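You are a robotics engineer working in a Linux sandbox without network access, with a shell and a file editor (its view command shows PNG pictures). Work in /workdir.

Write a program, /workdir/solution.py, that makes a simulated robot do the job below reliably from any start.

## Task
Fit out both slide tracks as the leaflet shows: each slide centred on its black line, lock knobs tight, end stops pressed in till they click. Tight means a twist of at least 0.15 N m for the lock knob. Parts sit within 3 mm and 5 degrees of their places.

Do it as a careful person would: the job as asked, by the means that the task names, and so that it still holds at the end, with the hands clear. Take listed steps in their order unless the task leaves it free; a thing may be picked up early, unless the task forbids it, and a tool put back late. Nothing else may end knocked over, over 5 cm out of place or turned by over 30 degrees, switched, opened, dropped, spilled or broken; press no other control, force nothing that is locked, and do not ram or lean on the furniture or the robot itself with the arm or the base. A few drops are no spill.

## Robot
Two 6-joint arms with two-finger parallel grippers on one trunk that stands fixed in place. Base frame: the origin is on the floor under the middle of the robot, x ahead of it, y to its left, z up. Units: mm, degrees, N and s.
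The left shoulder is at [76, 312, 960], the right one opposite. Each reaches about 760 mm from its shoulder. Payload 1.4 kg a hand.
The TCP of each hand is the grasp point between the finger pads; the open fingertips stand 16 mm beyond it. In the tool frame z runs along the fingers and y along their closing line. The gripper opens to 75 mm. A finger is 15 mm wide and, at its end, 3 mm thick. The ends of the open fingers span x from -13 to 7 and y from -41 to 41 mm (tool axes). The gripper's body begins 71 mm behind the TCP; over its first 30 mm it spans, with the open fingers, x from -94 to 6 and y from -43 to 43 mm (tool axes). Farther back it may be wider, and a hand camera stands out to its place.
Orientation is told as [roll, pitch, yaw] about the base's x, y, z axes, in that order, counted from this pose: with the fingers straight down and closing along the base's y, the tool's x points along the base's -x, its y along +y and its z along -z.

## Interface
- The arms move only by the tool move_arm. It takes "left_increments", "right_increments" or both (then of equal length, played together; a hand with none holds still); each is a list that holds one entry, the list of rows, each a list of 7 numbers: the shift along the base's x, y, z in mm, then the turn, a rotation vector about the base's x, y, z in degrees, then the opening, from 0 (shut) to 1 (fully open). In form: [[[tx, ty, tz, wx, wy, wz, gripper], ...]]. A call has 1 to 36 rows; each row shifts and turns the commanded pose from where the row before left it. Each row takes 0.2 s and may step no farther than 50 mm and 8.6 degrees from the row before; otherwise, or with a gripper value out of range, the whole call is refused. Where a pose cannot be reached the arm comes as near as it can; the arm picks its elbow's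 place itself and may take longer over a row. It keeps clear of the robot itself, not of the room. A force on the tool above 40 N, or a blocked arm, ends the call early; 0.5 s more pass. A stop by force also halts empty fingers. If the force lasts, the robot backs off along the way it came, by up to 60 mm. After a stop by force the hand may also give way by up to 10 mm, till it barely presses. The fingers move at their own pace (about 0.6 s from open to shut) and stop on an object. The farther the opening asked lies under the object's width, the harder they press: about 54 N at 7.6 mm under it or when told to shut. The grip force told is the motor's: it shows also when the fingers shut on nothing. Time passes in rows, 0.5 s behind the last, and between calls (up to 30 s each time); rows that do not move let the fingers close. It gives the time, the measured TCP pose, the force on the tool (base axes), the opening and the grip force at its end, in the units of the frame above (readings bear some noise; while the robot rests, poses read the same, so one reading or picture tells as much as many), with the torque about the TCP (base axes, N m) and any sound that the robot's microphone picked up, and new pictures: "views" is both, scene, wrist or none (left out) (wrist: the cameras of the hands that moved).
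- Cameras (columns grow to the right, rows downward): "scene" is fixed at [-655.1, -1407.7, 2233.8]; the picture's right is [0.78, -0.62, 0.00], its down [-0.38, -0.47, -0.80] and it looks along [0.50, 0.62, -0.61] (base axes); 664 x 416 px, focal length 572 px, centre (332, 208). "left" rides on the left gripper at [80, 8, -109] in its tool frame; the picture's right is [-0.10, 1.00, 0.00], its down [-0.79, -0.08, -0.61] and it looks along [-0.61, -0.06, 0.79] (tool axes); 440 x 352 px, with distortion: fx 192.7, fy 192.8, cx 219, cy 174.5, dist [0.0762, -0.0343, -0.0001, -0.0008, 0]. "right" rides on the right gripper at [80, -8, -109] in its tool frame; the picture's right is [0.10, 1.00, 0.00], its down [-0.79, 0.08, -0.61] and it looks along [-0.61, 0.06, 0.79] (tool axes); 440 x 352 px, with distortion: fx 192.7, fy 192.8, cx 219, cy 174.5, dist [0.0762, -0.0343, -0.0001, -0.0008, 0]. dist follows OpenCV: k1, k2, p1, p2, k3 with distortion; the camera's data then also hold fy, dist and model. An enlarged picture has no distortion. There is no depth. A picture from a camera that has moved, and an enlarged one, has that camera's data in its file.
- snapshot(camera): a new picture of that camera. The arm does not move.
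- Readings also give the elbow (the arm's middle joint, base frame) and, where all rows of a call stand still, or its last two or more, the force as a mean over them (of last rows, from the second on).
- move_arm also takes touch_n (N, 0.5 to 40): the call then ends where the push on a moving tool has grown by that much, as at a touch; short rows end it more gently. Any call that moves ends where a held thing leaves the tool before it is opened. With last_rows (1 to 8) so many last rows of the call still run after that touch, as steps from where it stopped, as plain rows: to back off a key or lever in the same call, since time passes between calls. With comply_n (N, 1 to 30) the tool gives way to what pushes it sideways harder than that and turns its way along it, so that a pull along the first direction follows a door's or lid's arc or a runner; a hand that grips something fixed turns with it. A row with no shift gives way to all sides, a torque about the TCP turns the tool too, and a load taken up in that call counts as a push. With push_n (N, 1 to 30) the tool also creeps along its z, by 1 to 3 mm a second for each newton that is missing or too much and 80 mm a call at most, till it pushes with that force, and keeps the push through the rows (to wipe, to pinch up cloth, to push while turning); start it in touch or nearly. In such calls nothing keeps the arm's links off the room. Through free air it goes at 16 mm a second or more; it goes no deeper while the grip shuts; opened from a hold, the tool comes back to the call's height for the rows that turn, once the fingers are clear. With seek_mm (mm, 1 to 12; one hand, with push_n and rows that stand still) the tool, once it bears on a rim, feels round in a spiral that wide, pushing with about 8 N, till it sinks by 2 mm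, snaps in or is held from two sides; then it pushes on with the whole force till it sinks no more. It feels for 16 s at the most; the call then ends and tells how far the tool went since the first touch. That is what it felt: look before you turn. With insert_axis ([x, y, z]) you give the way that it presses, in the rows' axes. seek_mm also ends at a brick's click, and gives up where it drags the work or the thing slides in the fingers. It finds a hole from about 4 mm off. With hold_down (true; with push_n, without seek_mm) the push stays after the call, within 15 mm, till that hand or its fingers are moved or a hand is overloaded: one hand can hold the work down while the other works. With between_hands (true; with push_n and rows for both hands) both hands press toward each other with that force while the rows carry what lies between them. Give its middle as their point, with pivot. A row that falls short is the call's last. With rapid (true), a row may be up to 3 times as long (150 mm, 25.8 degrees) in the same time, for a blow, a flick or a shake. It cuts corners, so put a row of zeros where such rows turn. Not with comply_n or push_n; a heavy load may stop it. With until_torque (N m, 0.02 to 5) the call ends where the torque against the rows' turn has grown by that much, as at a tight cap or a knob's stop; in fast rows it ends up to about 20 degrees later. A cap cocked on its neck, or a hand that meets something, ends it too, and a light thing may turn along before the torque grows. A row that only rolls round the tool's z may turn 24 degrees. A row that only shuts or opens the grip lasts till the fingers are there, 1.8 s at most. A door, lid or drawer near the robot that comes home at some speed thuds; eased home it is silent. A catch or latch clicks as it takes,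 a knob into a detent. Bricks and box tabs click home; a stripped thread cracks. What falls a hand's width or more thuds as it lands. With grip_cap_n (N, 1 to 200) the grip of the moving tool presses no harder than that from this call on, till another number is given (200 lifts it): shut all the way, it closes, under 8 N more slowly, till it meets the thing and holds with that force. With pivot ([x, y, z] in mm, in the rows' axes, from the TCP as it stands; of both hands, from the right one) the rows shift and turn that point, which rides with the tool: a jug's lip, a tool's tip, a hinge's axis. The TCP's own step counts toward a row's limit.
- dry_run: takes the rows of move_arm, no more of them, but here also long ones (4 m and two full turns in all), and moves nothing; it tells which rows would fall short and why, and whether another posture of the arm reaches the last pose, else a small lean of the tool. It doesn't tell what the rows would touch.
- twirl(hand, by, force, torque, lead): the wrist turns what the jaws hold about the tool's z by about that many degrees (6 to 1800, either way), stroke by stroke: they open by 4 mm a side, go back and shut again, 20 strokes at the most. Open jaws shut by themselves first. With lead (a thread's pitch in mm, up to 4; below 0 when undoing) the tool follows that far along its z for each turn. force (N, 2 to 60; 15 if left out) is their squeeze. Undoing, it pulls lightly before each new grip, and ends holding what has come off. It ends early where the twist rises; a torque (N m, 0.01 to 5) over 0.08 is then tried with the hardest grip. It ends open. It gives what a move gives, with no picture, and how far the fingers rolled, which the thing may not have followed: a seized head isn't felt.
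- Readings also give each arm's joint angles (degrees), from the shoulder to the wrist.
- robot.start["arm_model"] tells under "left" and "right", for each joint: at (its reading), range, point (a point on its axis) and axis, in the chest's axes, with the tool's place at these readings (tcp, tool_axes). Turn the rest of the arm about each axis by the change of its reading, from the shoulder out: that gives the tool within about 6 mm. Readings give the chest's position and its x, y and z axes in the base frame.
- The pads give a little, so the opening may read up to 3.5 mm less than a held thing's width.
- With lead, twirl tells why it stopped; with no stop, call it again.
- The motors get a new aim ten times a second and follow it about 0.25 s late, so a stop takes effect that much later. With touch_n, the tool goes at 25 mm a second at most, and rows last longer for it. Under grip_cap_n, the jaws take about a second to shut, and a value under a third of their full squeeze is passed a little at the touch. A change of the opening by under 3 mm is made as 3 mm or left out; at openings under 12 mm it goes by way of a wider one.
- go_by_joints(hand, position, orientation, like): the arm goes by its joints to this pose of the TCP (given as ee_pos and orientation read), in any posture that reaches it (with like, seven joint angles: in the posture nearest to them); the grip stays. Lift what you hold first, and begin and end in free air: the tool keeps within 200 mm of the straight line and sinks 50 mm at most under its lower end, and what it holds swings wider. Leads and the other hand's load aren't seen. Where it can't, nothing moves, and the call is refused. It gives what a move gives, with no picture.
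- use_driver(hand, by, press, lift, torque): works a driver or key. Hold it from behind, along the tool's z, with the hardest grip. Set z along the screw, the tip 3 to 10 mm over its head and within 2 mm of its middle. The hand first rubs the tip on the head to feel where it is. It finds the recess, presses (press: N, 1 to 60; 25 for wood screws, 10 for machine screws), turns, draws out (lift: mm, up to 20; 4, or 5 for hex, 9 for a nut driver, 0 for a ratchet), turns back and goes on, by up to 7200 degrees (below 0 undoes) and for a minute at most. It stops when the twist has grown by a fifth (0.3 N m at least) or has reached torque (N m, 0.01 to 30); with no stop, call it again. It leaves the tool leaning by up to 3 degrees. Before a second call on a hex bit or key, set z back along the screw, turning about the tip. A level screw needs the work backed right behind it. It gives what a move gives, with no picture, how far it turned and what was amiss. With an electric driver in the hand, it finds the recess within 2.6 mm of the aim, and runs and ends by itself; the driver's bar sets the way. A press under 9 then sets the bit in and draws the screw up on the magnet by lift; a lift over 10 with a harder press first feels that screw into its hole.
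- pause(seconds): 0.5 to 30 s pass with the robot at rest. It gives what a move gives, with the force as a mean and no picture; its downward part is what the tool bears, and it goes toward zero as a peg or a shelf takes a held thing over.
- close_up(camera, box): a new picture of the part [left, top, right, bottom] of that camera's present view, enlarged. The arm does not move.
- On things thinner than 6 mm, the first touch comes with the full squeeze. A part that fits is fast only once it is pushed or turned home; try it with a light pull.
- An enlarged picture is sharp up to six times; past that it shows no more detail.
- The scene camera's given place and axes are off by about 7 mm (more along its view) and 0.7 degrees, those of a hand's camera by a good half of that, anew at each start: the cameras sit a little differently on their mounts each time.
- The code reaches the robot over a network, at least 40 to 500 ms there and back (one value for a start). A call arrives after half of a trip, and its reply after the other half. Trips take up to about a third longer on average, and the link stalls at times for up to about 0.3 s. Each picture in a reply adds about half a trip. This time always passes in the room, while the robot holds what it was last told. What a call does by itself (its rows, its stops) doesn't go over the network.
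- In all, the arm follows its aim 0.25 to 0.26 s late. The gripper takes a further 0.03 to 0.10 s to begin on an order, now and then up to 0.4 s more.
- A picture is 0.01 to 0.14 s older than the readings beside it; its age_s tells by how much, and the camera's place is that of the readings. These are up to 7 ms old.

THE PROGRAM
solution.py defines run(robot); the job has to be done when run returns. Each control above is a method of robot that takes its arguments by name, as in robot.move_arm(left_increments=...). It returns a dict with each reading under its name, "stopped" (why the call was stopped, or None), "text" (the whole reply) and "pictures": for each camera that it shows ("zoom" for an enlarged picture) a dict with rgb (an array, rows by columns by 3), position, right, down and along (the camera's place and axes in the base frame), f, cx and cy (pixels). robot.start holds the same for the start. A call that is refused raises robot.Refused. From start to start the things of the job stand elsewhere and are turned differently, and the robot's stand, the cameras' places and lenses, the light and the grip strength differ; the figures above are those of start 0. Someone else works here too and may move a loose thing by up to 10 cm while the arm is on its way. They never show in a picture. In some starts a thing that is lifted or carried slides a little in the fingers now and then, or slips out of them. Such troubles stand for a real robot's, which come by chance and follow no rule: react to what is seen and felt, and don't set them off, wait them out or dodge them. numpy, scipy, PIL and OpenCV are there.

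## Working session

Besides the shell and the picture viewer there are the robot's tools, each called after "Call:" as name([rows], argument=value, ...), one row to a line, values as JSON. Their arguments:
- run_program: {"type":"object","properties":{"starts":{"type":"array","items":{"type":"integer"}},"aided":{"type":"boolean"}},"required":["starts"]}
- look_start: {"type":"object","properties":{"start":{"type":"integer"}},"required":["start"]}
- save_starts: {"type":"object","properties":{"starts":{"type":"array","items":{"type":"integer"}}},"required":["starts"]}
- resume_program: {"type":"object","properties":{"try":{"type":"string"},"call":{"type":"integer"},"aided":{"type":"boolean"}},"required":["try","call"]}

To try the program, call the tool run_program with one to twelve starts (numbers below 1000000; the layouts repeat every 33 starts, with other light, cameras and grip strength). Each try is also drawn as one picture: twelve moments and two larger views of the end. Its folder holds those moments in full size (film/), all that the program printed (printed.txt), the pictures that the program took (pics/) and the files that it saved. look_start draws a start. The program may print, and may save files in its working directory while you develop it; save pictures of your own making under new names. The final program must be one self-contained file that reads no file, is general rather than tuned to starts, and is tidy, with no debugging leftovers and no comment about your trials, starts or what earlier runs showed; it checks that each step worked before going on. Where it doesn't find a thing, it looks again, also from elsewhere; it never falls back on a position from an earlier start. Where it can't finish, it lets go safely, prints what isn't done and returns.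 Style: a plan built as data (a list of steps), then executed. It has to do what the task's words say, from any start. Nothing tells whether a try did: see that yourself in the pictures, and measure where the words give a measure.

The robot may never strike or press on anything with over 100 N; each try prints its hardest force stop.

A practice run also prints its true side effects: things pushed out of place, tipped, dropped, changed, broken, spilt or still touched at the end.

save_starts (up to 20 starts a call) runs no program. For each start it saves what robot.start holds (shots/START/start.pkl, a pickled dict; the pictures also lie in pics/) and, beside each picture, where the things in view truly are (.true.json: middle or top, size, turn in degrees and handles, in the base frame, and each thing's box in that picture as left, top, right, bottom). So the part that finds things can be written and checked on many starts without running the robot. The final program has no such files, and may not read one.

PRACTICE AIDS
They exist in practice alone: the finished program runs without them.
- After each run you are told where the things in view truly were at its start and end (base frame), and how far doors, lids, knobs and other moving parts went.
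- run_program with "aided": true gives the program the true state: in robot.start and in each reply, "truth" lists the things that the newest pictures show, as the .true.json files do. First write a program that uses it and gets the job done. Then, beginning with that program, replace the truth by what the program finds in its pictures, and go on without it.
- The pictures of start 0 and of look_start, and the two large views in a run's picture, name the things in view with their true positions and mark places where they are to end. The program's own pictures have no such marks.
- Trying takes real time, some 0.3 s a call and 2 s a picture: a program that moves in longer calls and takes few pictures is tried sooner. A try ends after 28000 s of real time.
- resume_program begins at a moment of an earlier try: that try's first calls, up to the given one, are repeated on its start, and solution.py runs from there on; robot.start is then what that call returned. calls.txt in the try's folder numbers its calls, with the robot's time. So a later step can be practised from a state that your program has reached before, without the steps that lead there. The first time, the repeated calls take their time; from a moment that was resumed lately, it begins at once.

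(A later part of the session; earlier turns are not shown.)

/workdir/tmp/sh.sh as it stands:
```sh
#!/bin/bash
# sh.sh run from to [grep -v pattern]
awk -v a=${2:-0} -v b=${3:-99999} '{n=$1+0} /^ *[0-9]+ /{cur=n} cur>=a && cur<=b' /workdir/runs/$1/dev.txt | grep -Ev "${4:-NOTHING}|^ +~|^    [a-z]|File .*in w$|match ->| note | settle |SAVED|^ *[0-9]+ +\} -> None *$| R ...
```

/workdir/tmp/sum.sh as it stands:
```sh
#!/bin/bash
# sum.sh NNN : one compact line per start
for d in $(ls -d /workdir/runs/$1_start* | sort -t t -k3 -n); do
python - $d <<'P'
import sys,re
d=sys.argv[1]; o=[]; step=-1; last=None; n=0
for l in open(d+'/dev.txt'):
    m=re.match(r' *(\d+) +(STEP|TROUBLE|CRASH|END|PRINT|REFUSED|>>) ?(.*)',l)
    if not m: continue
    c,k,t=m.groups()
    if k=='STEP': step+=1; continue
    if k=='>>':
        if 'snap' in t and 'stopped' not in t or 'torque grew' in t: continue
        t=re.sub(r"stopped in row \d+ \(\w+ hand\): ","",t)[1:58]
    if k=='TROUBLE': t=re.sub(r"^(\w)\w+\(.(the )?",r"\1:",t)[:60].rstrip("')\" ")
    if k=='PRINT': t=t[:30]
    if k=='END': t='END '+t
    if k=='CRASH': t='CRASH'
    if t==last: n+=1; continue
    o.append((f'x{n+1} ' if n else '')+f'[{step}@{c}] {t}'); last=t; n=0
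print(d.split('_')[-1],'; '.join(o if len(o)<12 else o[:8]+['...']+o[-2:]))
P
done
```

Call:
run_program(starts=[0,1,9,17,18,19,43,47,37,38,40,45], aided=true)

```text
start 0: the program ran to its end; ended at 2244 s after 1211 calls; force stops 0; side effects: none; picture: runs/035_start0/film.png
truly, at the start (base frame, mm): snap slide middle [427.0, -296.0, 752.0], turned 169.0 degrees; hinge car middle [418.0, -440.0, 762.0], turned -78.0 degrees; eye slide middle [617.0, -337.0, 760.0], turned 50.0 degrees; snap slide middle [369.0, -209.0, 752.0], turned -52.0 degrees; hinge car middle [564.0, -432.0, 762.0], turned -169.0 degrees; eye slide middle [738.0, -353.0, 760.0], turned -36.0 degrees; lock knob middle [695.0, 384.0, 752.0], turned 18.0 degrees; lock knob middle [672.0, 268.0, 752.0], turned 6.0 degrees; end stop middle [414.0, 244.0, 751.0], turned -54.0 degrees; end stop middle [421.0, 311.0, 751.0], turned 43.0 degrees; end stop middle [460.0, 400.0, 751.0], turned -109.0 degrees; hood bow middle [540.0, -529.0, 836.0], turned 0.0 degrees; hood bow middle [540.0, -601.0, 836.0], turned 0.0 degrees; thumb nut middle [378.0, -750.0, 750.0], turned -90.0 degrees; teak pad middle [540.0, -670.0, 750.0], turned -90.0 degrees
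truly, at the end (base frame, mm): hinge car middle [512.0, -2.0, 774.0], turned -91.0 degrees; eye slide middle [512.0, -76.0, 772.0], turned 89.0 degrees; hinge car middle [608.0, 1.0, 774.0], turned -91.0 degrees; eye slide middle [609.0, -75.0, 772.0], turned -90.0 degrees; lock knob middle [512.0, -21.0, 792.0], turned 81.0 degrees; lock knob middle [608.0, -18.0, 792.0], turned 172.0 degrees; end stop middle [512.0, 128.0, 764.0], turned -89.0 degrees; end stop middle [608.0, -128.0, 764.0], turned -90.0 degrees; end stop middle [512.0, -128.0, 764.0], turned -91.0 degrees; hood bow middle [540.0, -529.0, 836.0], turned 0.0 degrees; hood bow middle [540.0, -601.0, 836.0], turned 0.0 degrees; thumb nut middle [378.0, -750.0, 750.0], turned -90.0 degrees

start 1: the program ran to its end; ended at 2520 s after 1173 calls; force stops 0; side effects: none; picture: runs/035_start1/film.png
truly, at the start (base frame, mm): snap slide middle [353.0, -298.0, 752.0], turned -95.0 degrees; hinge car middle [391.0, -221.0, 762.0], turned 42.0 degrees; eye slide middle [528.0, -456.0, 760.0], turned -33.0 degrees; snap slide middle [414.0, -460.0, 752.0], turned -140.0 degrees; hinge car middle [405.0, -379.0, 762.0], turned 22.0 degrees; eye slide middle [636.0, -348.0, 760.0], turned -76.0 degrees; lock knob middle [637.0, 364.0, 752.0], turned 74.0 degrees; lock knob middle [693.0, 260.0, 752.0], turned 75.0 degrees; end stop middle [422.0, 96.0, 751.0], turned 139.0 degrees; end stop middle [490.0, 256.0, 751.0], turned -148.0 degrees; end stop middle [548.0, 230.0, 751.0], turned 146.0 degrees; end stop middle [558.0, 335.0, 751.0], turned -123.0 degrees
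truly, at the end (base frame, mm): hinge car middle [608.0, -52.0, 774.0], turned -91.0 degrees; eye slide middle [513.0, -124.0, 772.0], turned 90.0 degrees; hinge car middle [512.0, -51.0, 774.0], turned -91.0 degrees; eye slide middle [608.0, -126.0, 772.0], turned -90.0 degrees; lock knob middle [512.0, -70.0, 792.0], turned 141.0 degrees; lock knob middle [608.0, -71.0, 792.0], turned 129.0 degrees; end stop middle [512.0, 78.0, 764.0], turned -90.0 degrees; end stop middle [608.0, -178.0, 764.0], turned 90.0 degrees; end stop middle [512.0, -178.0, 764.0], turned -91.0 degrees; hood bow middle [540.0, -579.0, 836.0], turned 0.0 degrees; hood bow middle [540.0, -651.0, 836.0], turned 0.0 degrees

start 9: the program ran to its end; ended at 2294 s after 1081 calls; force stops 0; side effects: none; picture: runs/035_start9/film.png
truly, at the start (base frame, mm): snap slide middle [314.0, -38.0, 752.0], turned -58.0 degrees; hinge car middle [332.0, 89.0, 762.0], turned -67.0 degrees; eye slide middle [521.0, -228.0, 760.0], turned 54.0 degrees; snap slide middle [460.0, -287.0, 752.0], turned -34.0 degrees; hinge car middle [599.0, -186.0, 762.0], turned -105.0 degrees; eye slide middle [434.0, -201.0, 760.0], turned 131.0 degrees; lock knob middle [537.0, 515.0, 752.0], turned 138.0 degrees; lock knob middle [467.0, 378.0, 752.0], turned 94.0 degrees; end stop middle [328.0, 334.0, 751.0], turned 33.0 degrees; end stop middle [353.0, 489.0, 751.0], turned 158.0 degrees; end stop middle [658.0, 354.0, 751.0], turned 175.0 degrees; end stop middle [447.0, 449.0, 751.0], turned -173.0 degrees
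truly, at the end (base frame, mm): snap slide middle [462.0, 175.0, 764.0], turned 90.0 degrees; hinge car middle [462.0, 100.0, 774.0], turned -91.0 degrees; eye slide middle [462.0, 26.0, 772.0], turned 90.0 degrees; snap slide middle [558.0, 175.0, 764.0], turned -90.0 degrees; hinge car middle [558.0, 99.0, 774.0], turned -91.0 degrees; eye slide middle [558.0, 25.0, 772.0], turned -90.0 degrees; lock knob middle [462.0, 81.0, 792.0], turned -128.0 degrees; lock knob middle [558.0, 80.0, 792.0], turned 142.0 degrees; end stop middle [462.0, 228.0, 764.0], turned -90.0 degrees; end stop middle [462.0, -28.0, 764.0], turned 90.0 degrees; end stop middle [558.0, 228.0, 764.0], turned -90.0 degrees; end stop middle [558.0, -28.0, 764.0], turned 90.0 degrees; hood bow middle [490.0, -429.0, 836.0], turned 0.0 degrees; hood bow middle [490.0, -501.0, 836.0], turned 0.0 degrees; thumb nut middle [328.0, -650.0, 750.0], turned -90.0 degrees; teak pad middle [490.0, -570.0, 750.0], turned -90.0 degrees

start 17: the program ran to its end; ended at 2197 s after 1014 calls; force stops 0; side effects: none; picture: runs/035_start17/film.png
truly, at the start (base frame, mm): snap slide middle [289.0, -139.0, 752.0], turned -109.0 degrees; hinge car middle [435.0, -366.0, 762.0], turned 165.0 degrees; eye slide middle [639.0, -271.0, 760.0], turned 173.0 degrees; snap slide middle [278.0, -262.0, 752.0], turned -11.0 degrees; hinge car middle [480.0, -444.0, 762.0], turned 43.0 degrees; eye slide middle [577.0, -357.0, 760.0], turned -162.0 degrees; lock knob middle [504.0, 420.0, 752.0], turned -3.0 degrees; lock knob middle [602.0, 268.0, 752.0], turned 145.0 degrees; end stop middle [402.0, 284.0, 751.0], turned 179.0 degrees; end stop middle [269.0, 312.0, 751.0], turned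 172.0 degrees; end stop middle [469.0, 256.0, 751.0], turned 34.0 degrees; end stop middle [339.0, 265.0, 751.0], turned 13.0 degrees; hood bow middle [440.0, -529.0, 836.0], turned 0.0 degrees; hood bow middle [440.0, -601.0, 836.0], turned 0.0 degrees; teak pad middle [440.0, -670.0, 750.0], turned -90.0 degrees; thumb nut middle [278.0, -750.0, 750.0], turned -90.0 degrees
truly, at the end (base frame, mm): snap slide middle [508.0, 76.0, 764.0], turned 90.0 degrees; hinge car middle [508.0, 1.0, 774.0], turned -91.0 degrees; eye slide middle [412.0, -75.0, 772.0], turned -90.0 degrees; snap slide middle [412.0, 75.0, 764.0], turned 90.0 degrees; hinge car middle [412.0, 0.0, 774.0], turned -91.0 degrees; eye slide middle [508.0, -75.0, 772.0], turned -90.0 degrees; lock knob middle [412.0, -19.0, 792.0], turned -173.0 degrees; lock knob middle [508.0, -18.0, 792.0], turned 114.0 degrees; end stop middle [508.0, -128.0, 764.0], turned -91.0 degrees; end stop middle [412.0, -128.0, 764.0], turned 91.0 degrees; end stop middle [508.0, 128.0, 764.0], turned 89.0 degrees; end stop middle [412.0, 128.0, 764.0], turned -90.0 degrees; hood bow middle [440.0, -529.0, 836.0], turned 0.0 degrees; hood bow middle [440.0, -601.0, 836.0], turned 0.0 degrees; thumb nut middle [278.0, -750.0, 750.0], turned -90.0 degrees; teak pad middle [440.0, -670.0, 750.0], turned -90.0 degrees

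start 18: the program ran to its end; ended at 1956 s after 1103 calls; force stops 0; side effects: none; picture: runs/035_start18/film.png
truly, at the start (base frame, mm): snap slide middle [369.0, -361.0, 752.0], turned 17.0 degrees; hinge car middle [335.0, -213.0, 762.0], turned -102.0 degrees; eye slide middle [606.0, -524.0, 760.0], turned -114.0 degrees; snap slide middle [434.0, -378.0, 752.0], turned 161.0 degrees; hinge car middle [596.0, -441.0, 762.0], turned 7.0 degrees; eye slide middle [492.0, -397.0, 760.0], turned -111.0 degrees; lock knob middle [477.0, 316.0, 752.0], turned -147.0 degrees; lock knob middle [640.0, 196.0, 752.0], turned 23.0 degrees; end stop middle [376.0, 87.0, 751.0], turned -106.0 degrees; end stop middle [391.0, 280.0, 751.0], turned -50.0 degrees; end stop middle [415.0, 186.0, 751.0], turned -114.0 degrees; end stop middle [517.0, 245.0, 751.0], turned 155.0 degrees; slide track leaflet middle [729.0, -80.0, 873.0], turned -92.0 degrees
truly, at the end (base frame, mm): snap slide middle [462.0, -24.0, 764.0], turned -90.0 degrees; hinge car middle [462.0, -101.0, 774.0], turned -91.0 degrees; eye slide middle [462.0, -175.0, 772.0], turned -90.0 degrees; snap slide middle [558.0, -25.0, 764.0], turned 90.0 degrees; hinge car middle [558.0, -100.0, 774.0], turned -91.0 degrees; eye slide middle [558.0, -176.0, 772.0], turned 91.0 degrees; lock knob middle [462.0, -120.0, 792.0], turned 68.0 degrees; lock knob middle [558.0, -119.0, 792.0], turned -174.0 degrees; end stop middle [558.0, 28.0, 764.0], turned -91.0 degrees; end stop middle [462.0, -228.0, 764.0], turned -89.0 degrees; end stop middle [462.0, 28.0, 764.0], turned -88.0 degrees; end stop middle [558.0, -228.0, 764.0], turned -90.0 degrees; hood bow middle [490.0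, -629.0, 836.0], turned 0.0 degrees; hood bow middle [490.0, -701.0, 836.0], turned 0.0 degrees

start 19: the program ran to its end; ended at 2108 s after 1097 calls; force stops 1, the hardest at 40 N; side effects: none; picture: runs/035_start19/film.png
truly, at the start (base frame, mm): snap slide middle [212.0, -576.0, 752.0], turned -127.0 degrees; hinge car middle [213.0, -335.0, 762.0], turned -80.0 degrees; eye slide middle [407.0, -501.0, 760.0], turned 159.0 degrees; snap slide middle [375.0, -660.0, 752.0], turned -33.0 degrees; hinge car middle [478.0, -612.0, 762.0], turned 77.0 degrees; eye slide middle [284.0, -502.0, 760.0], turned -137.0 degrees; lock knob middle [515.0, 202.0, 752.0], turned 42.0 degrees; lock knob middle [663.0, 29.0, 752.0], turned 65.0 degrees; end stop middle [272.0, 160.0, 751.0], turned -173.0 degrees; end stop middle [324.0, 146.0, 751.0], turned 164.0 degrees; end stop middle [382.0, 113.0, 751.0], turned -120.0 degrees; end stop middle [266.0, 99.0, 751.0], turned -62.0 degrees; slide track leaflet middle [631.0, -243.0, 873.0], turned -95.0 degrees; hood bow middle [390.0, -729.0, 836.0], turned 0.0 degrees
truly, at the end (base frame, mm): snap slide middle [362.0, -125.0, 764.0], turned 90.0 degrees; hinge car middle [362.0, -200.0, 774.0], turned -91.0 degrees; eye slide middle [362.0, -275.0, 772.0], turned -90.0 degrees; snap slide middle [458.0, -125.0, 764.0], turned 90.0 degrees; hinge car middle [458.0, -201.0, 774.0], turned -91.0 degrees; eye slide middle [458.0, -275.0, 772.0], turned 90.0 degrees; lock knob middle [362.0, -219.0, 792.0], turned 68.0 degrees; lock knob middle [458.0, -220.0, 792.0], turned 25.0 degrees; end stop middle [362.0, -328.0, 764.0], turned 90.0 degrees; end stop middle [458.0, -328.0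, 764.0], turned 92.0 degrees; end stop middle [458.0, -72.0, 764.0], turned -89.0 degrees; end stop middle [362.0, -72.0, 764.0], turned 90.0 degrees; hood bow middle [390.0, -729.0, 836.0], turned 0.0 degrees; hood bow middle [390.0, -801.0, 836.0], turned 0.0 degrees

start 43: the program ran to its end; ended at 2460 s after 1782 calls; force stops 0; side effects: none; picture: runs/035_start43/film.png
truly, at the start (base frame, mm): snap slide middle [665.0, -144.0, 752.0], turned 137.0 degrees; hinge car middle [357.0, 120.0, 762.0], turned -85.0 degrees; eye slide middle [536.0, -351.0, 760.0], turned 147.0 degrees; snap slide middle [486.0, -203.0, 752.0], turned -141.0 degrees; hinge car middle [414.0, -223.0, 762.0], turned 47.0 degrees; eye slide middle [642.0, -288.0, 760.0], turned 87.0 degrees; lock knob middle [463.0, 514.0, 752.0], turned -146.0 degrees; lock knob middle [545.0, 409.0, 752.0], turned -174.0 degrees; end stop middle [376.0, 335.0, 751.0], turned 89.0 degrees; end stop middle [411.0, 438.0, 751.0], turned -118.0 degrees; end stop middle [635.0, 377.0, 751.0], turned 66.0 degrees; end stop middle [535.0, 528.0, 751.0], turned 65.0 degrees
truly, at the end (base frame, mm): snap slide middle [558.0, 175.0, 764.0], turned 89.0 degrees; hinge car middle [463.0, 97.0, 774.0], turned -90.0 degrees; eye slide middle [462.0, 26.0, 772.0], turned -90.0 degrees; snap slide middle [461.0, 175.0, 764.0], turned -90.0 degrees; hinge car middle [558.0, 101.0, 774.0], turned -91.0 degrees; eye slide middle [558.0, 25.0, 772.0], turned 90.0 degrees; lock knob middle [456.0, 95.0, 791.0], turned 69.0 degrees; lock knob middle [558.0, 82.0, 792.0], turned 141.0 degrees; end stop middle [462.0, 228.0, 764.0], turned 90.0 degrees; end stop middle [411.0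, 438.0, 751.0], turned -118.0 degrees; end stop middle [558.0, 228.0, 764.0], turned 90.0 degrees; end stop middle [535.0, 528.0, 751.0], turned 65.0 degrees; hood bow middle [490.0, -429.0, 836.0], turned 0.0 degrees; hood bow middle [490.0, -501.0, 836.0], turned 0.0 degrees; thumb nut middle [328.0, -650.0, 750.0], turned -90.0 degrees; teak pad middle [490.0, -570.0, 750.0], turned -90.0 degrees

start 47: the program ran to its end; ended at 2018 s after 998 calls; force stops 0; side effects: none; picture: runs/035_start47/film.png
truly, at the start (base frame, mm): snap slide middle [427.0, -195.0, 752.0], turned 40.0 degrees; hinge car middle [604.0, -240.0, 762.0], turned -172.0 degrees; eye slide middle [410.0, -281.0, 760.0], turned 133.0 degrees; snap slide middle [296.0, -259.0, 752.0], turned 29.0 degrees; hinge car middle [633.0, -325.0, 762.0], turned -48.0 degrees; eye slide middle [505.0, -193.0, 760.0], turned 163.0 degrees; lock knob middle [578.0, 466.0, 752.0], turned -49.0 degrees; lock knob middle [599.0, 391.0, 752.0], turned 132.0 degrees; end stop middle [321.0, 318.0, 751.0], turned 95.0 degrees; end stop middle [353.0, 488.0, 751.0], turned 33.0 degrees; end stop middle [472.0, 361.0, 751.0], turned -90.0 degrees; end stop middle [496.0, 522.0, 751.0], turned -141.0 degrees; hood bow middle [440.0, -429.0, 836.0], turned 0.0 degrees
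truly, at the end (base frame, mm): snap slide middle [508.0, 175.0, 764.0], turned 90.0 degrees; hinge car middle [508.0, 99.0, 774.0], turned -91.0 degrees; eye slide middle [412.0, 24.0, 772.0], turned -90.0 degrees; snap slide middle [412.0, 174.0, 764.0], turned 90.0 degrees; hinge car middle [412.0, 100.0, 774.0], turned -91.0 degrees; eye slide middle [508.0, 25.0, 772.0], turned -90.0 degrees; lock knob middle [412.0, 81.0, 792.0], turned -174.0 degrees; lock knob middle [508.0, 80.0, 792.0], turned 111.0 degrees; end stop middle [412.0, 228.0, 764.0], turned 89.0 degrees; end stop middle [508.0, -28.0, 764.0], turned -90.0 degrees; end stop middle [508.0, 228.0, 764.0], turned -90.0 degrees; end stop middle [412.0, -28.0, 764.0], turned -90.0 degrees; hood bow middle [440.0, -429.0, 836.0], turned 0.0 degrees; hood bow middle [440.0, -501.0, 836.0], turned 0.0 degrees; thumb nut middle [278.0, -650.0, 750.0], turned -90.0 degrees; teak pad middle [440.0, -570.0, 750.0], turned -90.0 degrees

start 37: the program ran to its end; ended at 2446 s after 1245 calls; force stops 0; side effects: none; picture: runs/035_start37/film.png
truly, at the start (base frame, mm): snap slide middle [323.0, -35.0, 752.0], turned -44.0 degrees; hinge car middle [339.0, -272.0, 762.0], turned -174.0 degrees; eye slide middle [606.0, -450.0, 760.0], turned 168.0 degrees; snap slide middle [348.0, -336.0, 752.0], turned 28.0 degrees; hinge car middle [618.0, -546.0, 762.0], turned -138.0 degrees; eye slide middle [723.0, -411.0, 760.0], turned 26.0 degrees; lock knob middle [466.0, 205.0, 752.0], turned -147.0 degrees; lock knob middle [619.0, 100.0, 750.0], turned -101.0 degrees; end stop middle [353.0, 142.0, 751.0], turned -90.0 degrees; end stop middle [368.0, 326.0, 751.0],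 turned -170.0 degrees; end stop middle [525.0, 225.0, 751.0], turned -111.0 degrees; end stop middle [500.0, 321.0, 751.0], turned -123.0 degrees; hood bow middle [490.0, -629.0, 836.0], turned 0.0 degrees; hood bow middle [490.0, -701.0, 836.0], turned 0.0 degrees
truly, at the end (base frame, mm): snap slide middle [462.0, -25.0, 764.0], turned 90.0 degrees; hinge car middle [558.0, -101.0, 774.0], turned -91.0 degrees; eye slide middle [462.0, -175.0, 772.0], turned -90.0 degrees; snap slide middle [558.0, -25.0, 764.0], turned -90.0 degrees; hinge car middle [462.0, -99.0, 774.0], turned -91.0 degrees; eye slide middle [558.0, -176.0, 772.0], turned -90.0 degrees; lock knob middle [462.0, -118.0, 792.0], turned 162.0 degrees; lock knob middle [558.0, -120.0, 792.0], turned 96.0 degrees; end stop middle [462.0, 28.0, 764.0], turned -90.0 degrees; end stop middle [462.0, -228.0, 764.0], turned -90.0 degrees; end stop middle [558.0, 28.0, 764.0], turned -91.0 degrees; end stop middle [558.0, -228.0, 764.0], turned 89.0 degrees; hood bow middle [490.0, -629.0, 836.0], turned 0.0 degrees; hood bow middle [490.0, -701.0, 836.0], turned 0.0 degrees

start 38: the program ran to its end; ended at 1898 s after 1045 calls; force stops 0; side effects: none; picture: runs/035_start38/film.png
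truly, at the start (base frame, mm): snap slide middle [274.0, -419.0, 752.0], turned 10.0 degrees; hinge car middle [288.0, -253.0, 762.0], turned 15.0 degrees; eye slide middle [366.0, -555.0, 760.0], turned 136.0 degrees; snap slide middle [549.0, -429.0, 752.0], turned -42.0 degrees; hinge car middle [318.0, -496.0, 762.0], turned 175.0 degrees; eye slide middle [615.0, -459.0, 760.0], turned -112.0 degrees; lock knob middle [567.0, 198.0, 752.0], turned -43.0 degrees; lock knob middle [490.0, 131.0, 752.0], turned 55.0 degrees; end stop middle [300.0, 137.0, 751.0], turned -62.0 degrees; end stop middle [286.0, 215.0, 751.0], turned -33.0 degrees; end stop middle [400.0, 120.0, 751.0], turned 145.0 degrees; end stop middle [394.0, 209.0, 751.0], turned 141.0 degrees; slide track leaflet middle [672.0, -147.0, 873.0], turned -92.0 degrees; hood bow middle [440.0, -679.0, 836.0], turned 0.0 degrees
truly, at the end (base frame, mm): snap slide middle [412.0, -75.0, 764.0], turned -90.0 degrees; hinge car middle [412.0, -149.0, 774.0], turned -91.0 degrees; eye slide middle [412.0, -225.0, 772.0], turned -90.0 degrees; snap slide middle [508.0, -75.0, 764.0], turned 90.0 degrees; hinge car middle [508.0, -151.0, 774.0], turned -91.0 degrees; eye slide middle [508.0, -225.0, 772.0], turned -90.0 degrees; lock knob middle [412.0, -168.0, 792.0], turned 113.0 degrees; lock knob middle [508.0, -170.0, 792.0], turned 126.0 degrees; end stop middle [412.0, -22.0, 764.0], turned -89.0 degrees; end stop middle [412.0, -278.0, 764.0], turned -91.0 degrees; end stop middle [508.0, -22.0, 764.0], turned 89.0 degrees; end stop middle [508.0, -278.0, 764.0], turned 89.0 degrees; hood bow middle [440.0, -679.0, 836.0], turned 0.0 degrees; hood bow middle [440.0, -751.0, 836.0], turned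 0.0 degrees

start 40: the program ran to its end; ended at 1856 s after 1006 calls; force stops 0; side effects: none; picture: runs/035_start40/film.png
truly, at the start (base frame, mm): snap slide middle [493.0, -307.0, 752.0], turned 176.0 degrees; hinge car middle [352.0, 105.0, 762.0], turned 15.0 degrees; eye slide middle [581.0, -228.0, 760.0], turned -65.0 degrees; snap slide middle [348.0, -142.0, 752.0], turned -89.0 degrees; hinge car middle [451.0, -195.0, 762.0], turned -41.0 degrees; eye slide middle [732.0, -220.0, 760.0], turned 91.0 degrees; lock knob middle [660.0, 529.0, 752.0], turned 108.0 degrees; lock knob middle [681.0, 332.0, 752.0], turned -23.0 degrees; end stop middle [316.0, 408.0, 751.0], turned -111.0 degrees; end stop middle [378.0, 378.0, 751.0], turned -87.0 degrees; end stop middle [494.0, 379.0, 751.0], turned -86.0 degrees; end stop middle [456.0, 511.0, 751.0], turned -117.0 degrees; hood bow middle [490.0, -429.0, 836.0], turned 0.0 degrees; hood bow middle [490.0, -501.0, 836.0], turned 0.0 degrees; thumb nut middle [328.0, -650.0, 750.0], turned -90.0 degrees; teak pad middle [490.0, -570.0, 750.0], turned -90.0 degrees
truly, at the end (base frame, mm): snap slide middle [463.0, 175.0, 764.0], turned -90.0 degrees; hinge car middle [462.0, 100.0, 774.0], turned -91.0 degrees; eye slide middle [463.0, 25.0, 772.0], turned 90.0 degrees; hinge car middle [558.0, 101.0, 774.0], turned -91.0 degrees; eye slide middle [558.0, 25.0, 772.0], turned 90.0 degrees; lock knob middle [462.0, 81.0, 792.0], turned 112.0 degrees; lock knob middle [558.0, 82.0, 792.0], turned -173.0 degrees; end stop middle [558.0, -28.0, 764.0], turned 90.0 degrees; end stop middle [462.0, 228.0, 764.0], turned -92.0 degrees; end stop middle [558.0, 228.0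, 764.0], turned -90.0 degrees; end stop middle [462.0, -28.0, 764.0], turned -90.0 degrees; hood bow middle [490.0, -429.0, 836.0], turned 0.0 degrees; hood bow middle [490.0, -501.0, 836.0], turned 0.0 degrees; thumb nut middle [328.0, -650.0, 750.0], turned -90.0 degrees; teak pad middle [490.0, -570.0, 750.0], turned -90.0 degrees; teak pad middle [490.0, -638.0, 750.0], turned -90.0 degrees

start 45: the program ran to its end; ended at 2080 s after 1031 calls; force stops 0; side effects: none; picture: runs/035_start45/film.png
truly, at the start (base frame, mm): snap slide middle [462.0, -490.0, 752.0], turned -88.0 degrees; hinge car middle [573.0, -433.0, 762.0], turned 137.0 degrees; eye slide middle [285.0, -465.0, 760.0], turned 62.0 degrees; snap slide middle [301.0, -269.0, 752.0], turned -101.0 degrees; hinge car middle [370.0, -474.0, 762.0], turned 126.0 degrees; eye slide middle [370.0, -348.0, 760.0], turned 7.0 degrees; lock knob middle [607.0, 370.0, 752.0], turned 13.0 degrees; lock knob middle [500.0, 242.0, 753.0], turned -4.0 degrees; end stop middle [262.0, 299.0, 751.0], turned -10.0 degrees; end stop middle [359.0, 274.0, 751.0], turned 138.0 degrees; end stop middle [435.0, 243.0, 751.0], turned -124.0 degrees; end stop middle [479.0, 331.0, 751.0], turned -108.0 degrees; slide track leaflet middle [684.0, -11.0, 873.0], turned -94.0 degrees; hood bow middle [440.0, -579.0, 836.0], turned 0.0 degrees
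truly, at the end (base frame, mm): snap slide middle [412.0, 26.0, 764.0], turned 90.0 degrees; hinge car middle [508.0, -50.0, 774.0], turned -91.0 degrees; eye slide middle [413.0, -125.0, 772.0], turned -90.0 degrees; snap slide middle [508.0, 25.0, 764.0], turned 90.0 degrees; hinge car middle [412.0, -51.0, 774.0], turned -91.0 degrees; eye slide middle [509.0, -125.0, 772.0], turned -90.0 degrees; lock knob middle [412.0, -70.0, 792.0], turned -172.0 degrees; lock knob middle [508.0, -69.0, 792.0], turned -172.0 degrees; end stop middle [412.0, -178.0, 764.0], turned -91.0 degrees; end stop middle [412.0, 78.0, 764.0], turned 89.0 degrees; end stop middle [508.0, 78.0, 764.0], turned -92.0 degrees; end stop middle [508.0, -178.0, 764.0], turned 90.0 degrees; hood bow middle [440.0, -579.0, 836.0], turned 0.0 degrees; hood bow middle [440.0, -651.0, 836.0], turned 0.0 degrees; thumb nut middle [278.0, -800.0, 750.0], turned -90.0 degrees; teak pad middle [440.0, -720.0, 750.0], turned -90.0 degrees
```

```bash
cd /workdir && bash tmp/sum.sh 035
```

```text
start0 [4@302] R:snap slide was not where it had been; [11@1131] 'stopped': 'the arm was blocked (hand on something outsid; [12@1148] T:end stop has slid in the fingers; [14@1211] Both slide tracks are fitted o; [14@1211] END [real 2737]
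start1 [9@814] 'right hand out of reach, approached as far as the arm ca; [10@1035] 'stopped': 'the held thing left the tool; the commanded p; [11@1101] 'stopped': 'the arm was blocked (hand on something outsid; [14@1173] Both slide tracks are fitted o; [14@1173] END [real 3025]
start9 [14@1081] Both slide tracks are fitted o; [14@1081] END [real 2713]
start17 [14@1014] Both slide tracks are fitted o; [14@1014] END [real 2639]
start18 [9@751] 'stopped': 'the held thing left the tool; the commanded p; x2 [14@1103] Both slide tracks are fitted o; [14@1103] END [real 2468]
start19 [1@169] 'stopped': 'the arm was blocked (hand on something outsid; [4@300] T:snap slide is caught on its way; [9@601] 'stopped': 'the force on the tool passed its limit at 40 ; [9@602] T:left arm was stopped: stopped in row 5 (left hand): the fo; [14@1097] Both slide tracks are fitted o; [14@1097] END [real 2527]
start37 [4@244] T:snap slide is caught on its way; [14@1245] Both slide tracks are fitted o; [14@1245] END [real 2866]
start38 [5@291] R:hinge car was not where it had been; [6@384] R:hinge car is not in line with its track; [14@1045] Both slide tracks are fitted o; [14@1045] END [real 2349]
start40 [14@1006] Both slide tracks are fitted o; [14@1006] END [real 2306]
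start43 [4@248] 'stopped': 'the held thing left the tool; the commanded p; [4@249] T:right arm was stopped on its way: stopped in row 10 (right; [4@251] R:snap slide was not where it had been; [5@325] R:hinge car does not stand in line with its track; [10@948] R:lock knob was not where it had been; [10@1033] T:no lock knob is to be seen; x9 [10@1782] Not done: screw a lock knob ti; [10@1782] END [real 3224]
start45 [14@1031] Both slide tracks are fitted o; [14@1031] END [real 2488]
start47 [14@998] Both slide tracks are fitted o; [14@998] END [real 2436]
```

```bash
cd /workdir && W=190 bash tmp/sh.sh 035_start43 880 975 "identify"
```

```text
 880 dr l dp[0.3 0.1 1.7] at[-88.8 266.4 164] F[1.3, -0.6, 0.5] gap0.0
 887 dr l dp[-0.8 -0.6 0.7] at[-41.6 215.2 132.2] F[-2.5, -0.7, -0.8] gap0.0
 896 dr l dp[-1.6 -0.5 -1.1] at[-79 76.4 186.3] F[-1.0, 0.4, -0.1] gap0.0
 901 survey right True [-47.5 -17.4 45.8] { 
 902 dr l dp[-4.4 0.1 1.6] at[-298 361.5 243.4] F[2.2, 0.2, 1.8] gap0.0
 903 grip 0 -> True gap 0.0 force 40.9 at[-291.4 -550.4 241.4]
 904 dr r dp[-0.2 -0.8 -1.8] at[-151.6 -90.2 132.9] F[-0.4, 0.0, 0.5] gap0.0
 916 dr r dp[0.5 0.9 -1.2] at[-196.8 -39.9 181.7] F[-2.9, -4.6, -2.2] gap0.0
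 926 dr r dp[0.3 -0.7 -0.5] at[19.6 -333.5 197] F[-4.7, 0.4, -1.4] gap0.0
 933 dr r dp[1.6 0.2 1.4] at[-58.1 -349 139] F[3.0, 0.5, -0.3] gap0.0
 940 dr r dp[1.3 0.7 2.1] at[-238.6 -189.2 158.3] F[0.4, -1.1, 0.0] gap0.0
 948 TROUBLE Replan('the lock knob was not where it had been') 
 948 survey right True looks=6 { 
 949 dr r dp[0.5 -0.8 1] at[-114 -236.2 202.1] F[-2.7, -0.5, -0.2] gap0.0
 960 dr r dp[1.2 -1.6 1.7] at[71.8 -422.6 176.6] F[3.6, 0.0, -0.3] gap0.0
 966 dr r dp[1.3 -0.3 0.6] at[35.2 -374.5 171.2] F[-4.0, -0.9, -1.7] gap0.0
 969 dr r dp[2.5 -0.4 1.2] at[-193.9 -110.1 150.7] F[3.4, 2.1, 0.7] gap0.0
```

View /workdir/runs/035_start43/film.png

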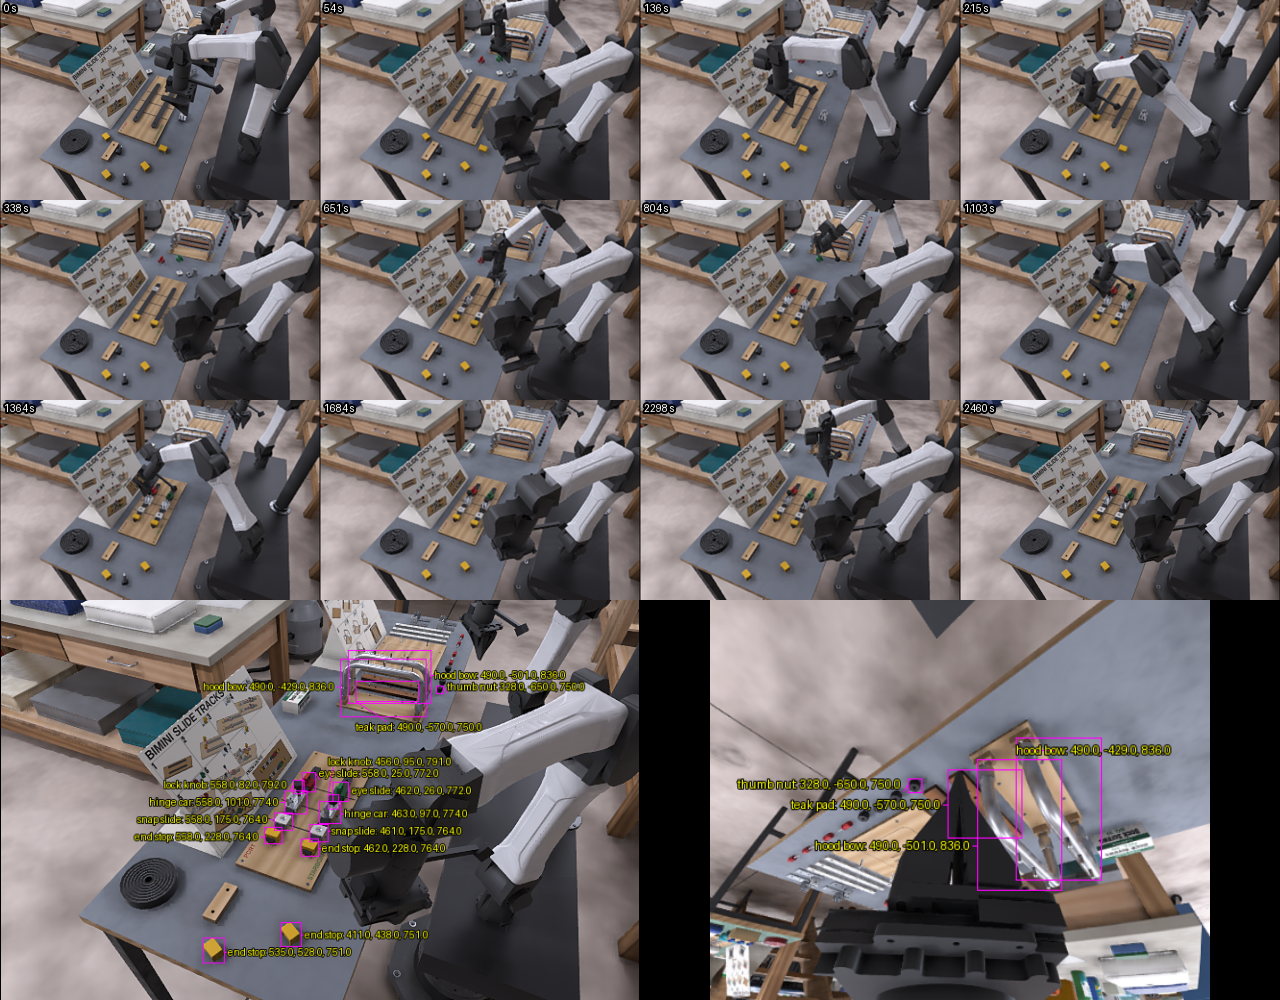

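```bash
cd /workdir && W=200 bash tmp/sh.sh 035_start43 815 872 "identify"
```

```text
 815 dr l dp[3.7 -0.4 3.7] at[-42.6 -4.8 83.9] F[0.0, 0.3, -1.3] gap23.1
 817 see_load left View -> True [-1.5 -0.2 17.1][-0.2 -124.9 -0.5] -> [-42.9 -18.5 74.4][0.4 0 -90.1] last 0.87/99 TRUTH d[0.2 -3.4 0.4] yaw 68.0 tilt 1
 817 loc left True <hinge car [-47.6 2.5 0.4][0 0 -89.8]> last 0.82/308 TRUTH d[0.4 2.5 0.5] yaw -90.0 tilt 0
 818 dr l dp[1 0.1 1.6] at[-46.3 -1.2 80] F[1.8, -0.6, -0.8] gap23.1
 819 dr l dp[0.8 0.1 0.5] at[-46.5 -1.2 78.9] F[-3.7, -0.3, 0.1] gap23.1
 820 dr l dp[0.6 -1.5 6.2] at[-46.8 -2.8 73.6] F[0.1, 0.7, 5.8] gap23.1
 822 see_load left View -> True [-1.6 -0.3 17.2][-0.2 -124.6 -0.5] -> [-45 -14.6 65.9][-0.7 -0.7 -89.7] last 0.80/99 TRUTH d[-1 -3.8 -0.1] yaw 68.0 tilt 3
 823 dr l dp[0.6 -0.6 2.6] at[-45.6 -1.7 91.2] F[-0.2, -0.9, -1.9] gap23.1
 824 dr l dp[-1.1 0.1 -2.9] at[-48.4 -0.9 78.4] F[0.3, 0.8, 1.2] gap23.1
 825 dr l dp[1.9 0.9 3.2] at[-45.4 -0.2 84.5] F[0.1, -0.5, -1.7] gap23.1
 827 see_load left View -> True [-1.6 -0.3 17.2][-0.2 -124.5 -0.5] -> [-44.3 -12.9 75.2][0 0.3 -90] last 0.80/99 TRUTH d[-0.4 -3.9 0.2] yaw 68.0 tilt 2
 827 loc left True <hinge car [-47.7 1.2 -0.1][0 0 -89.5]> last 0.79/324 TRUTH d[0.3 1.2 0] yaw -90.0 tilt 0
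 828 dr l dp[0.3 0.6 2.6] at[-47 -1.7 80.4] F[2.0, 0.5, 0.3] gap23.1
 829 dr l dp[-0.1 0.2 -0.1] at[-47.4 -2.1 77.7] F[0.4, -0.2, 0.8] gap23.1
 830 dr l dp[1.4 -1.1 6.5] at[-45.9 -3.5 73.3] F[1.3, 1.4, 5.4] gap23.1
 832 see_load left View -> True [-1.5 -0.3 17][-0.2 -124.8 -0.4] -> [-44.3 -15.5 66][-1.1 -1.1 -89.6] last 0.78/99 TRUTH d[-0.3 -2.9 0] yaw 68.0 tilt 3
 833 dr l dp[0.1 -0.8 3.4] at[-44.9 -2.7 91.9] F[0.0, -0.2, -1.9] gap23.1
 834 dr l dp[-0.6 -0.7 -2.2] at[-47.9 -3.3 78.7] F[0.5, 1.0, 0.1] gap23.1
 835 dr l dp[0.4 1 -1.3] at[-46.9 -1.6 79.5] F[2.2, 0.3, -1.5] gap23.1
 837 see_load left View -> True [-1.5 -0.3 17.1][-0.1 -124.8 -0.3] -> [-46.5 -14.9 70.6][0.1 0 -90] last 0.92/99 TRUTH d[-0.5 -3.9 -0.4] yaw 68.0 tilt 1
 837 loc left True <hinge car [-47.7 1.2 -0.2][0 0 -89.5]> last 0.74/297 TRUTH d[0.3 1.2 0] yaw -90.0 tilt 0
 838 dr l dp[-2 -0.5 -3.1] at[-49.3 -3.1 74.7] F[-2.2, 0.4, 1.5] gap23.1
 839 dr l dp[4.9 -0.3 2.5] at[-42.4 -2.8 80.3] F[-1.2, 0.4, -1.8] gap23.1
 840 dr l dp[1.7 -1.7 1.8] at[-45.6 -4.2 79.6] F[3.4, 0.9, -1.1] gap23.1
 841 dr l dp[-4.7 1.2 -2.1] at[-52 -1.3 75.7] F[-0.5, -1.5, 0.7] gap23.1
 842 dr l dp[-2.2 0.5 -3.7] at[-49.5 -2 63.1] F[3.4, 0.1, -0.6] gap23.1
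 844 see_load left View -> True [-1.3 -0.2 16.5][0 -124.8 -0.2] -> [-48.8 -13.3 53.9][0.5 1.2 -90.1] last 0.84/99 TRUTH d[0.1 -3.1 -0.1] yaw 68.0 tilt 1
 845 dr l dp[-2.5 -1 1.3] at[-51.3 -1.3 64.5] F[-1.1, -0.7, -2.2] gap23.1
 846 grip 37.10 -> True gap 37.1 force 0.1 at[-51.1 -1.2 64.6]
 847 dr l dp[1.3 -1.1 5.2] at[-49.8 -2.3 114.8] F[-0.2, -0.1, -2.1] gap37.1
 849 loc left False <lock knob [-47.5 -17.4 59.8][0 0 0]> last 0.33/46 TRUTH d[6.5 -12.4 6.8] yaw 69.0 tilt 10
 850 dr l dp[0.4 -1.2 4.6] at[-48.6 -1 163.5] F[0.1, 0.0, -1.9] gap37.1
 852 loc left False <lock knob [-47.5 -17.4 59.8][0 0 0]> last 0.00/0 TRUTH d[6.5 -12.4 6.8] yaw 69.0 tilt 10
 857 survey left True [-47.5 -17.4 45.8] { 
 858 grip 0 -> True gap 0.0 force 43.3 at[-48.4 -1.5 164.8]
 859 dr l dp[-0.2 -1.4 3.6] at[-164.4 -58.6 198.7] F[2.3, -0.9, 0.1] gap0.0
 871 dr l dp[-1 0.3 3.4] at[-115.7 58.8 215.8] F[-3.5, 1.7, -1.0] gap0.0
```

```bash
cd /workdir && ls -la runs/035_start43/ | head -8; cat tmp/replay.py | head -60; python tmp/replay.py 035_start43 3 1 826 827 837 844 849 852
```

```text
total 232160
drwxr-xr-x  4 agent agent      4096 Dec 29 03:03 .
drwxr-xr-x 91 agent agent      4096 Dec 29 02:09 ..
-rw-r--r--  1 agent agent 234994057 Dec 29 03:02 calls.pkl
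-rw-r--r--  1 agent agent     39209 Jan  1  1970 calls.txt
-rw-r--r--  1 agent agent    298052 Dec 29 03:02 dev.txt
drwxr-xr-x  2 agent agent      4096 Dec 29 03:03 film
-rw-r--r--  1 agent agent   1685596 Jan  1  1970 film.png
import pickle, cv2, numpy as np
def load(run):
    out=[]
    with open(f'/workdir/runs/{run}/calls.pkl','rb') as f:
        while True:
            try: out.append(pickle.load(f))
            except Exception: break
    return out
def decode(rep):
    r=dict(rep)
    if 'pictures' in r: r['pictures']={k:{**p,'rgb':cv2.imdecode(p['rgb'],cv2.IMREAD_UNCHANGED)} for k,p in r['pictures'].items()}
    return r
class End(Exception): pass
class Fake:
    class Refused(Exception): pass
    def __init__(s,run,upto=10**9):
        s.run=run; s.calls=load(run); s.start=decode(s.calls[0][3]); s.i=0; s.upto=upto
    def __getattr__(s,name):
        def call(**kw):
            s.i+=1
            if s.i>=len(s.calls) or s.i>s.upto: raise End()
            n,nm,k,r=s.calls[s.i]
            assert nm==name,(s.i,nm,name)
            return decode(r)
        return call
def pics(run,ns,out,cols=3,scale=1):
    c=load(run); ims=[]
    for n in ns:
        r=decode(c[n][3])
        for k,p in r.get('pictures',{}).items():
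            im=p['rgb'][...,::-1].copy(); cv2.putText(im,str(n),(5,20),0,0.7,(0,0,255),2); ims.append(im)
    h=max(i.shape[0] for i in ims); w=max(i.shape[1] for i in ims)
    M=np.zeros((h*((len(ims)+cols-1)//cols),w*cols,3),np.uint8)
    for j,i in enumerate(ims): M[j//cols*h:j//cols*h+i.shape[0],j%cols*w:j%cols*w+i.shape[1]]=i
    cv2.imwrite(out,cv2.resize(M,None,fx=scale,fy=scale,interpolation=cv2.INTER_AREA))
if __name__=='__main__':
    import sys
    pics(sys.argv[1],[int(a) for a in sys.argv[4:]],'/workdir/tmp/p.png',int(sys.argv[2]),float(sys.argv[3]))
```

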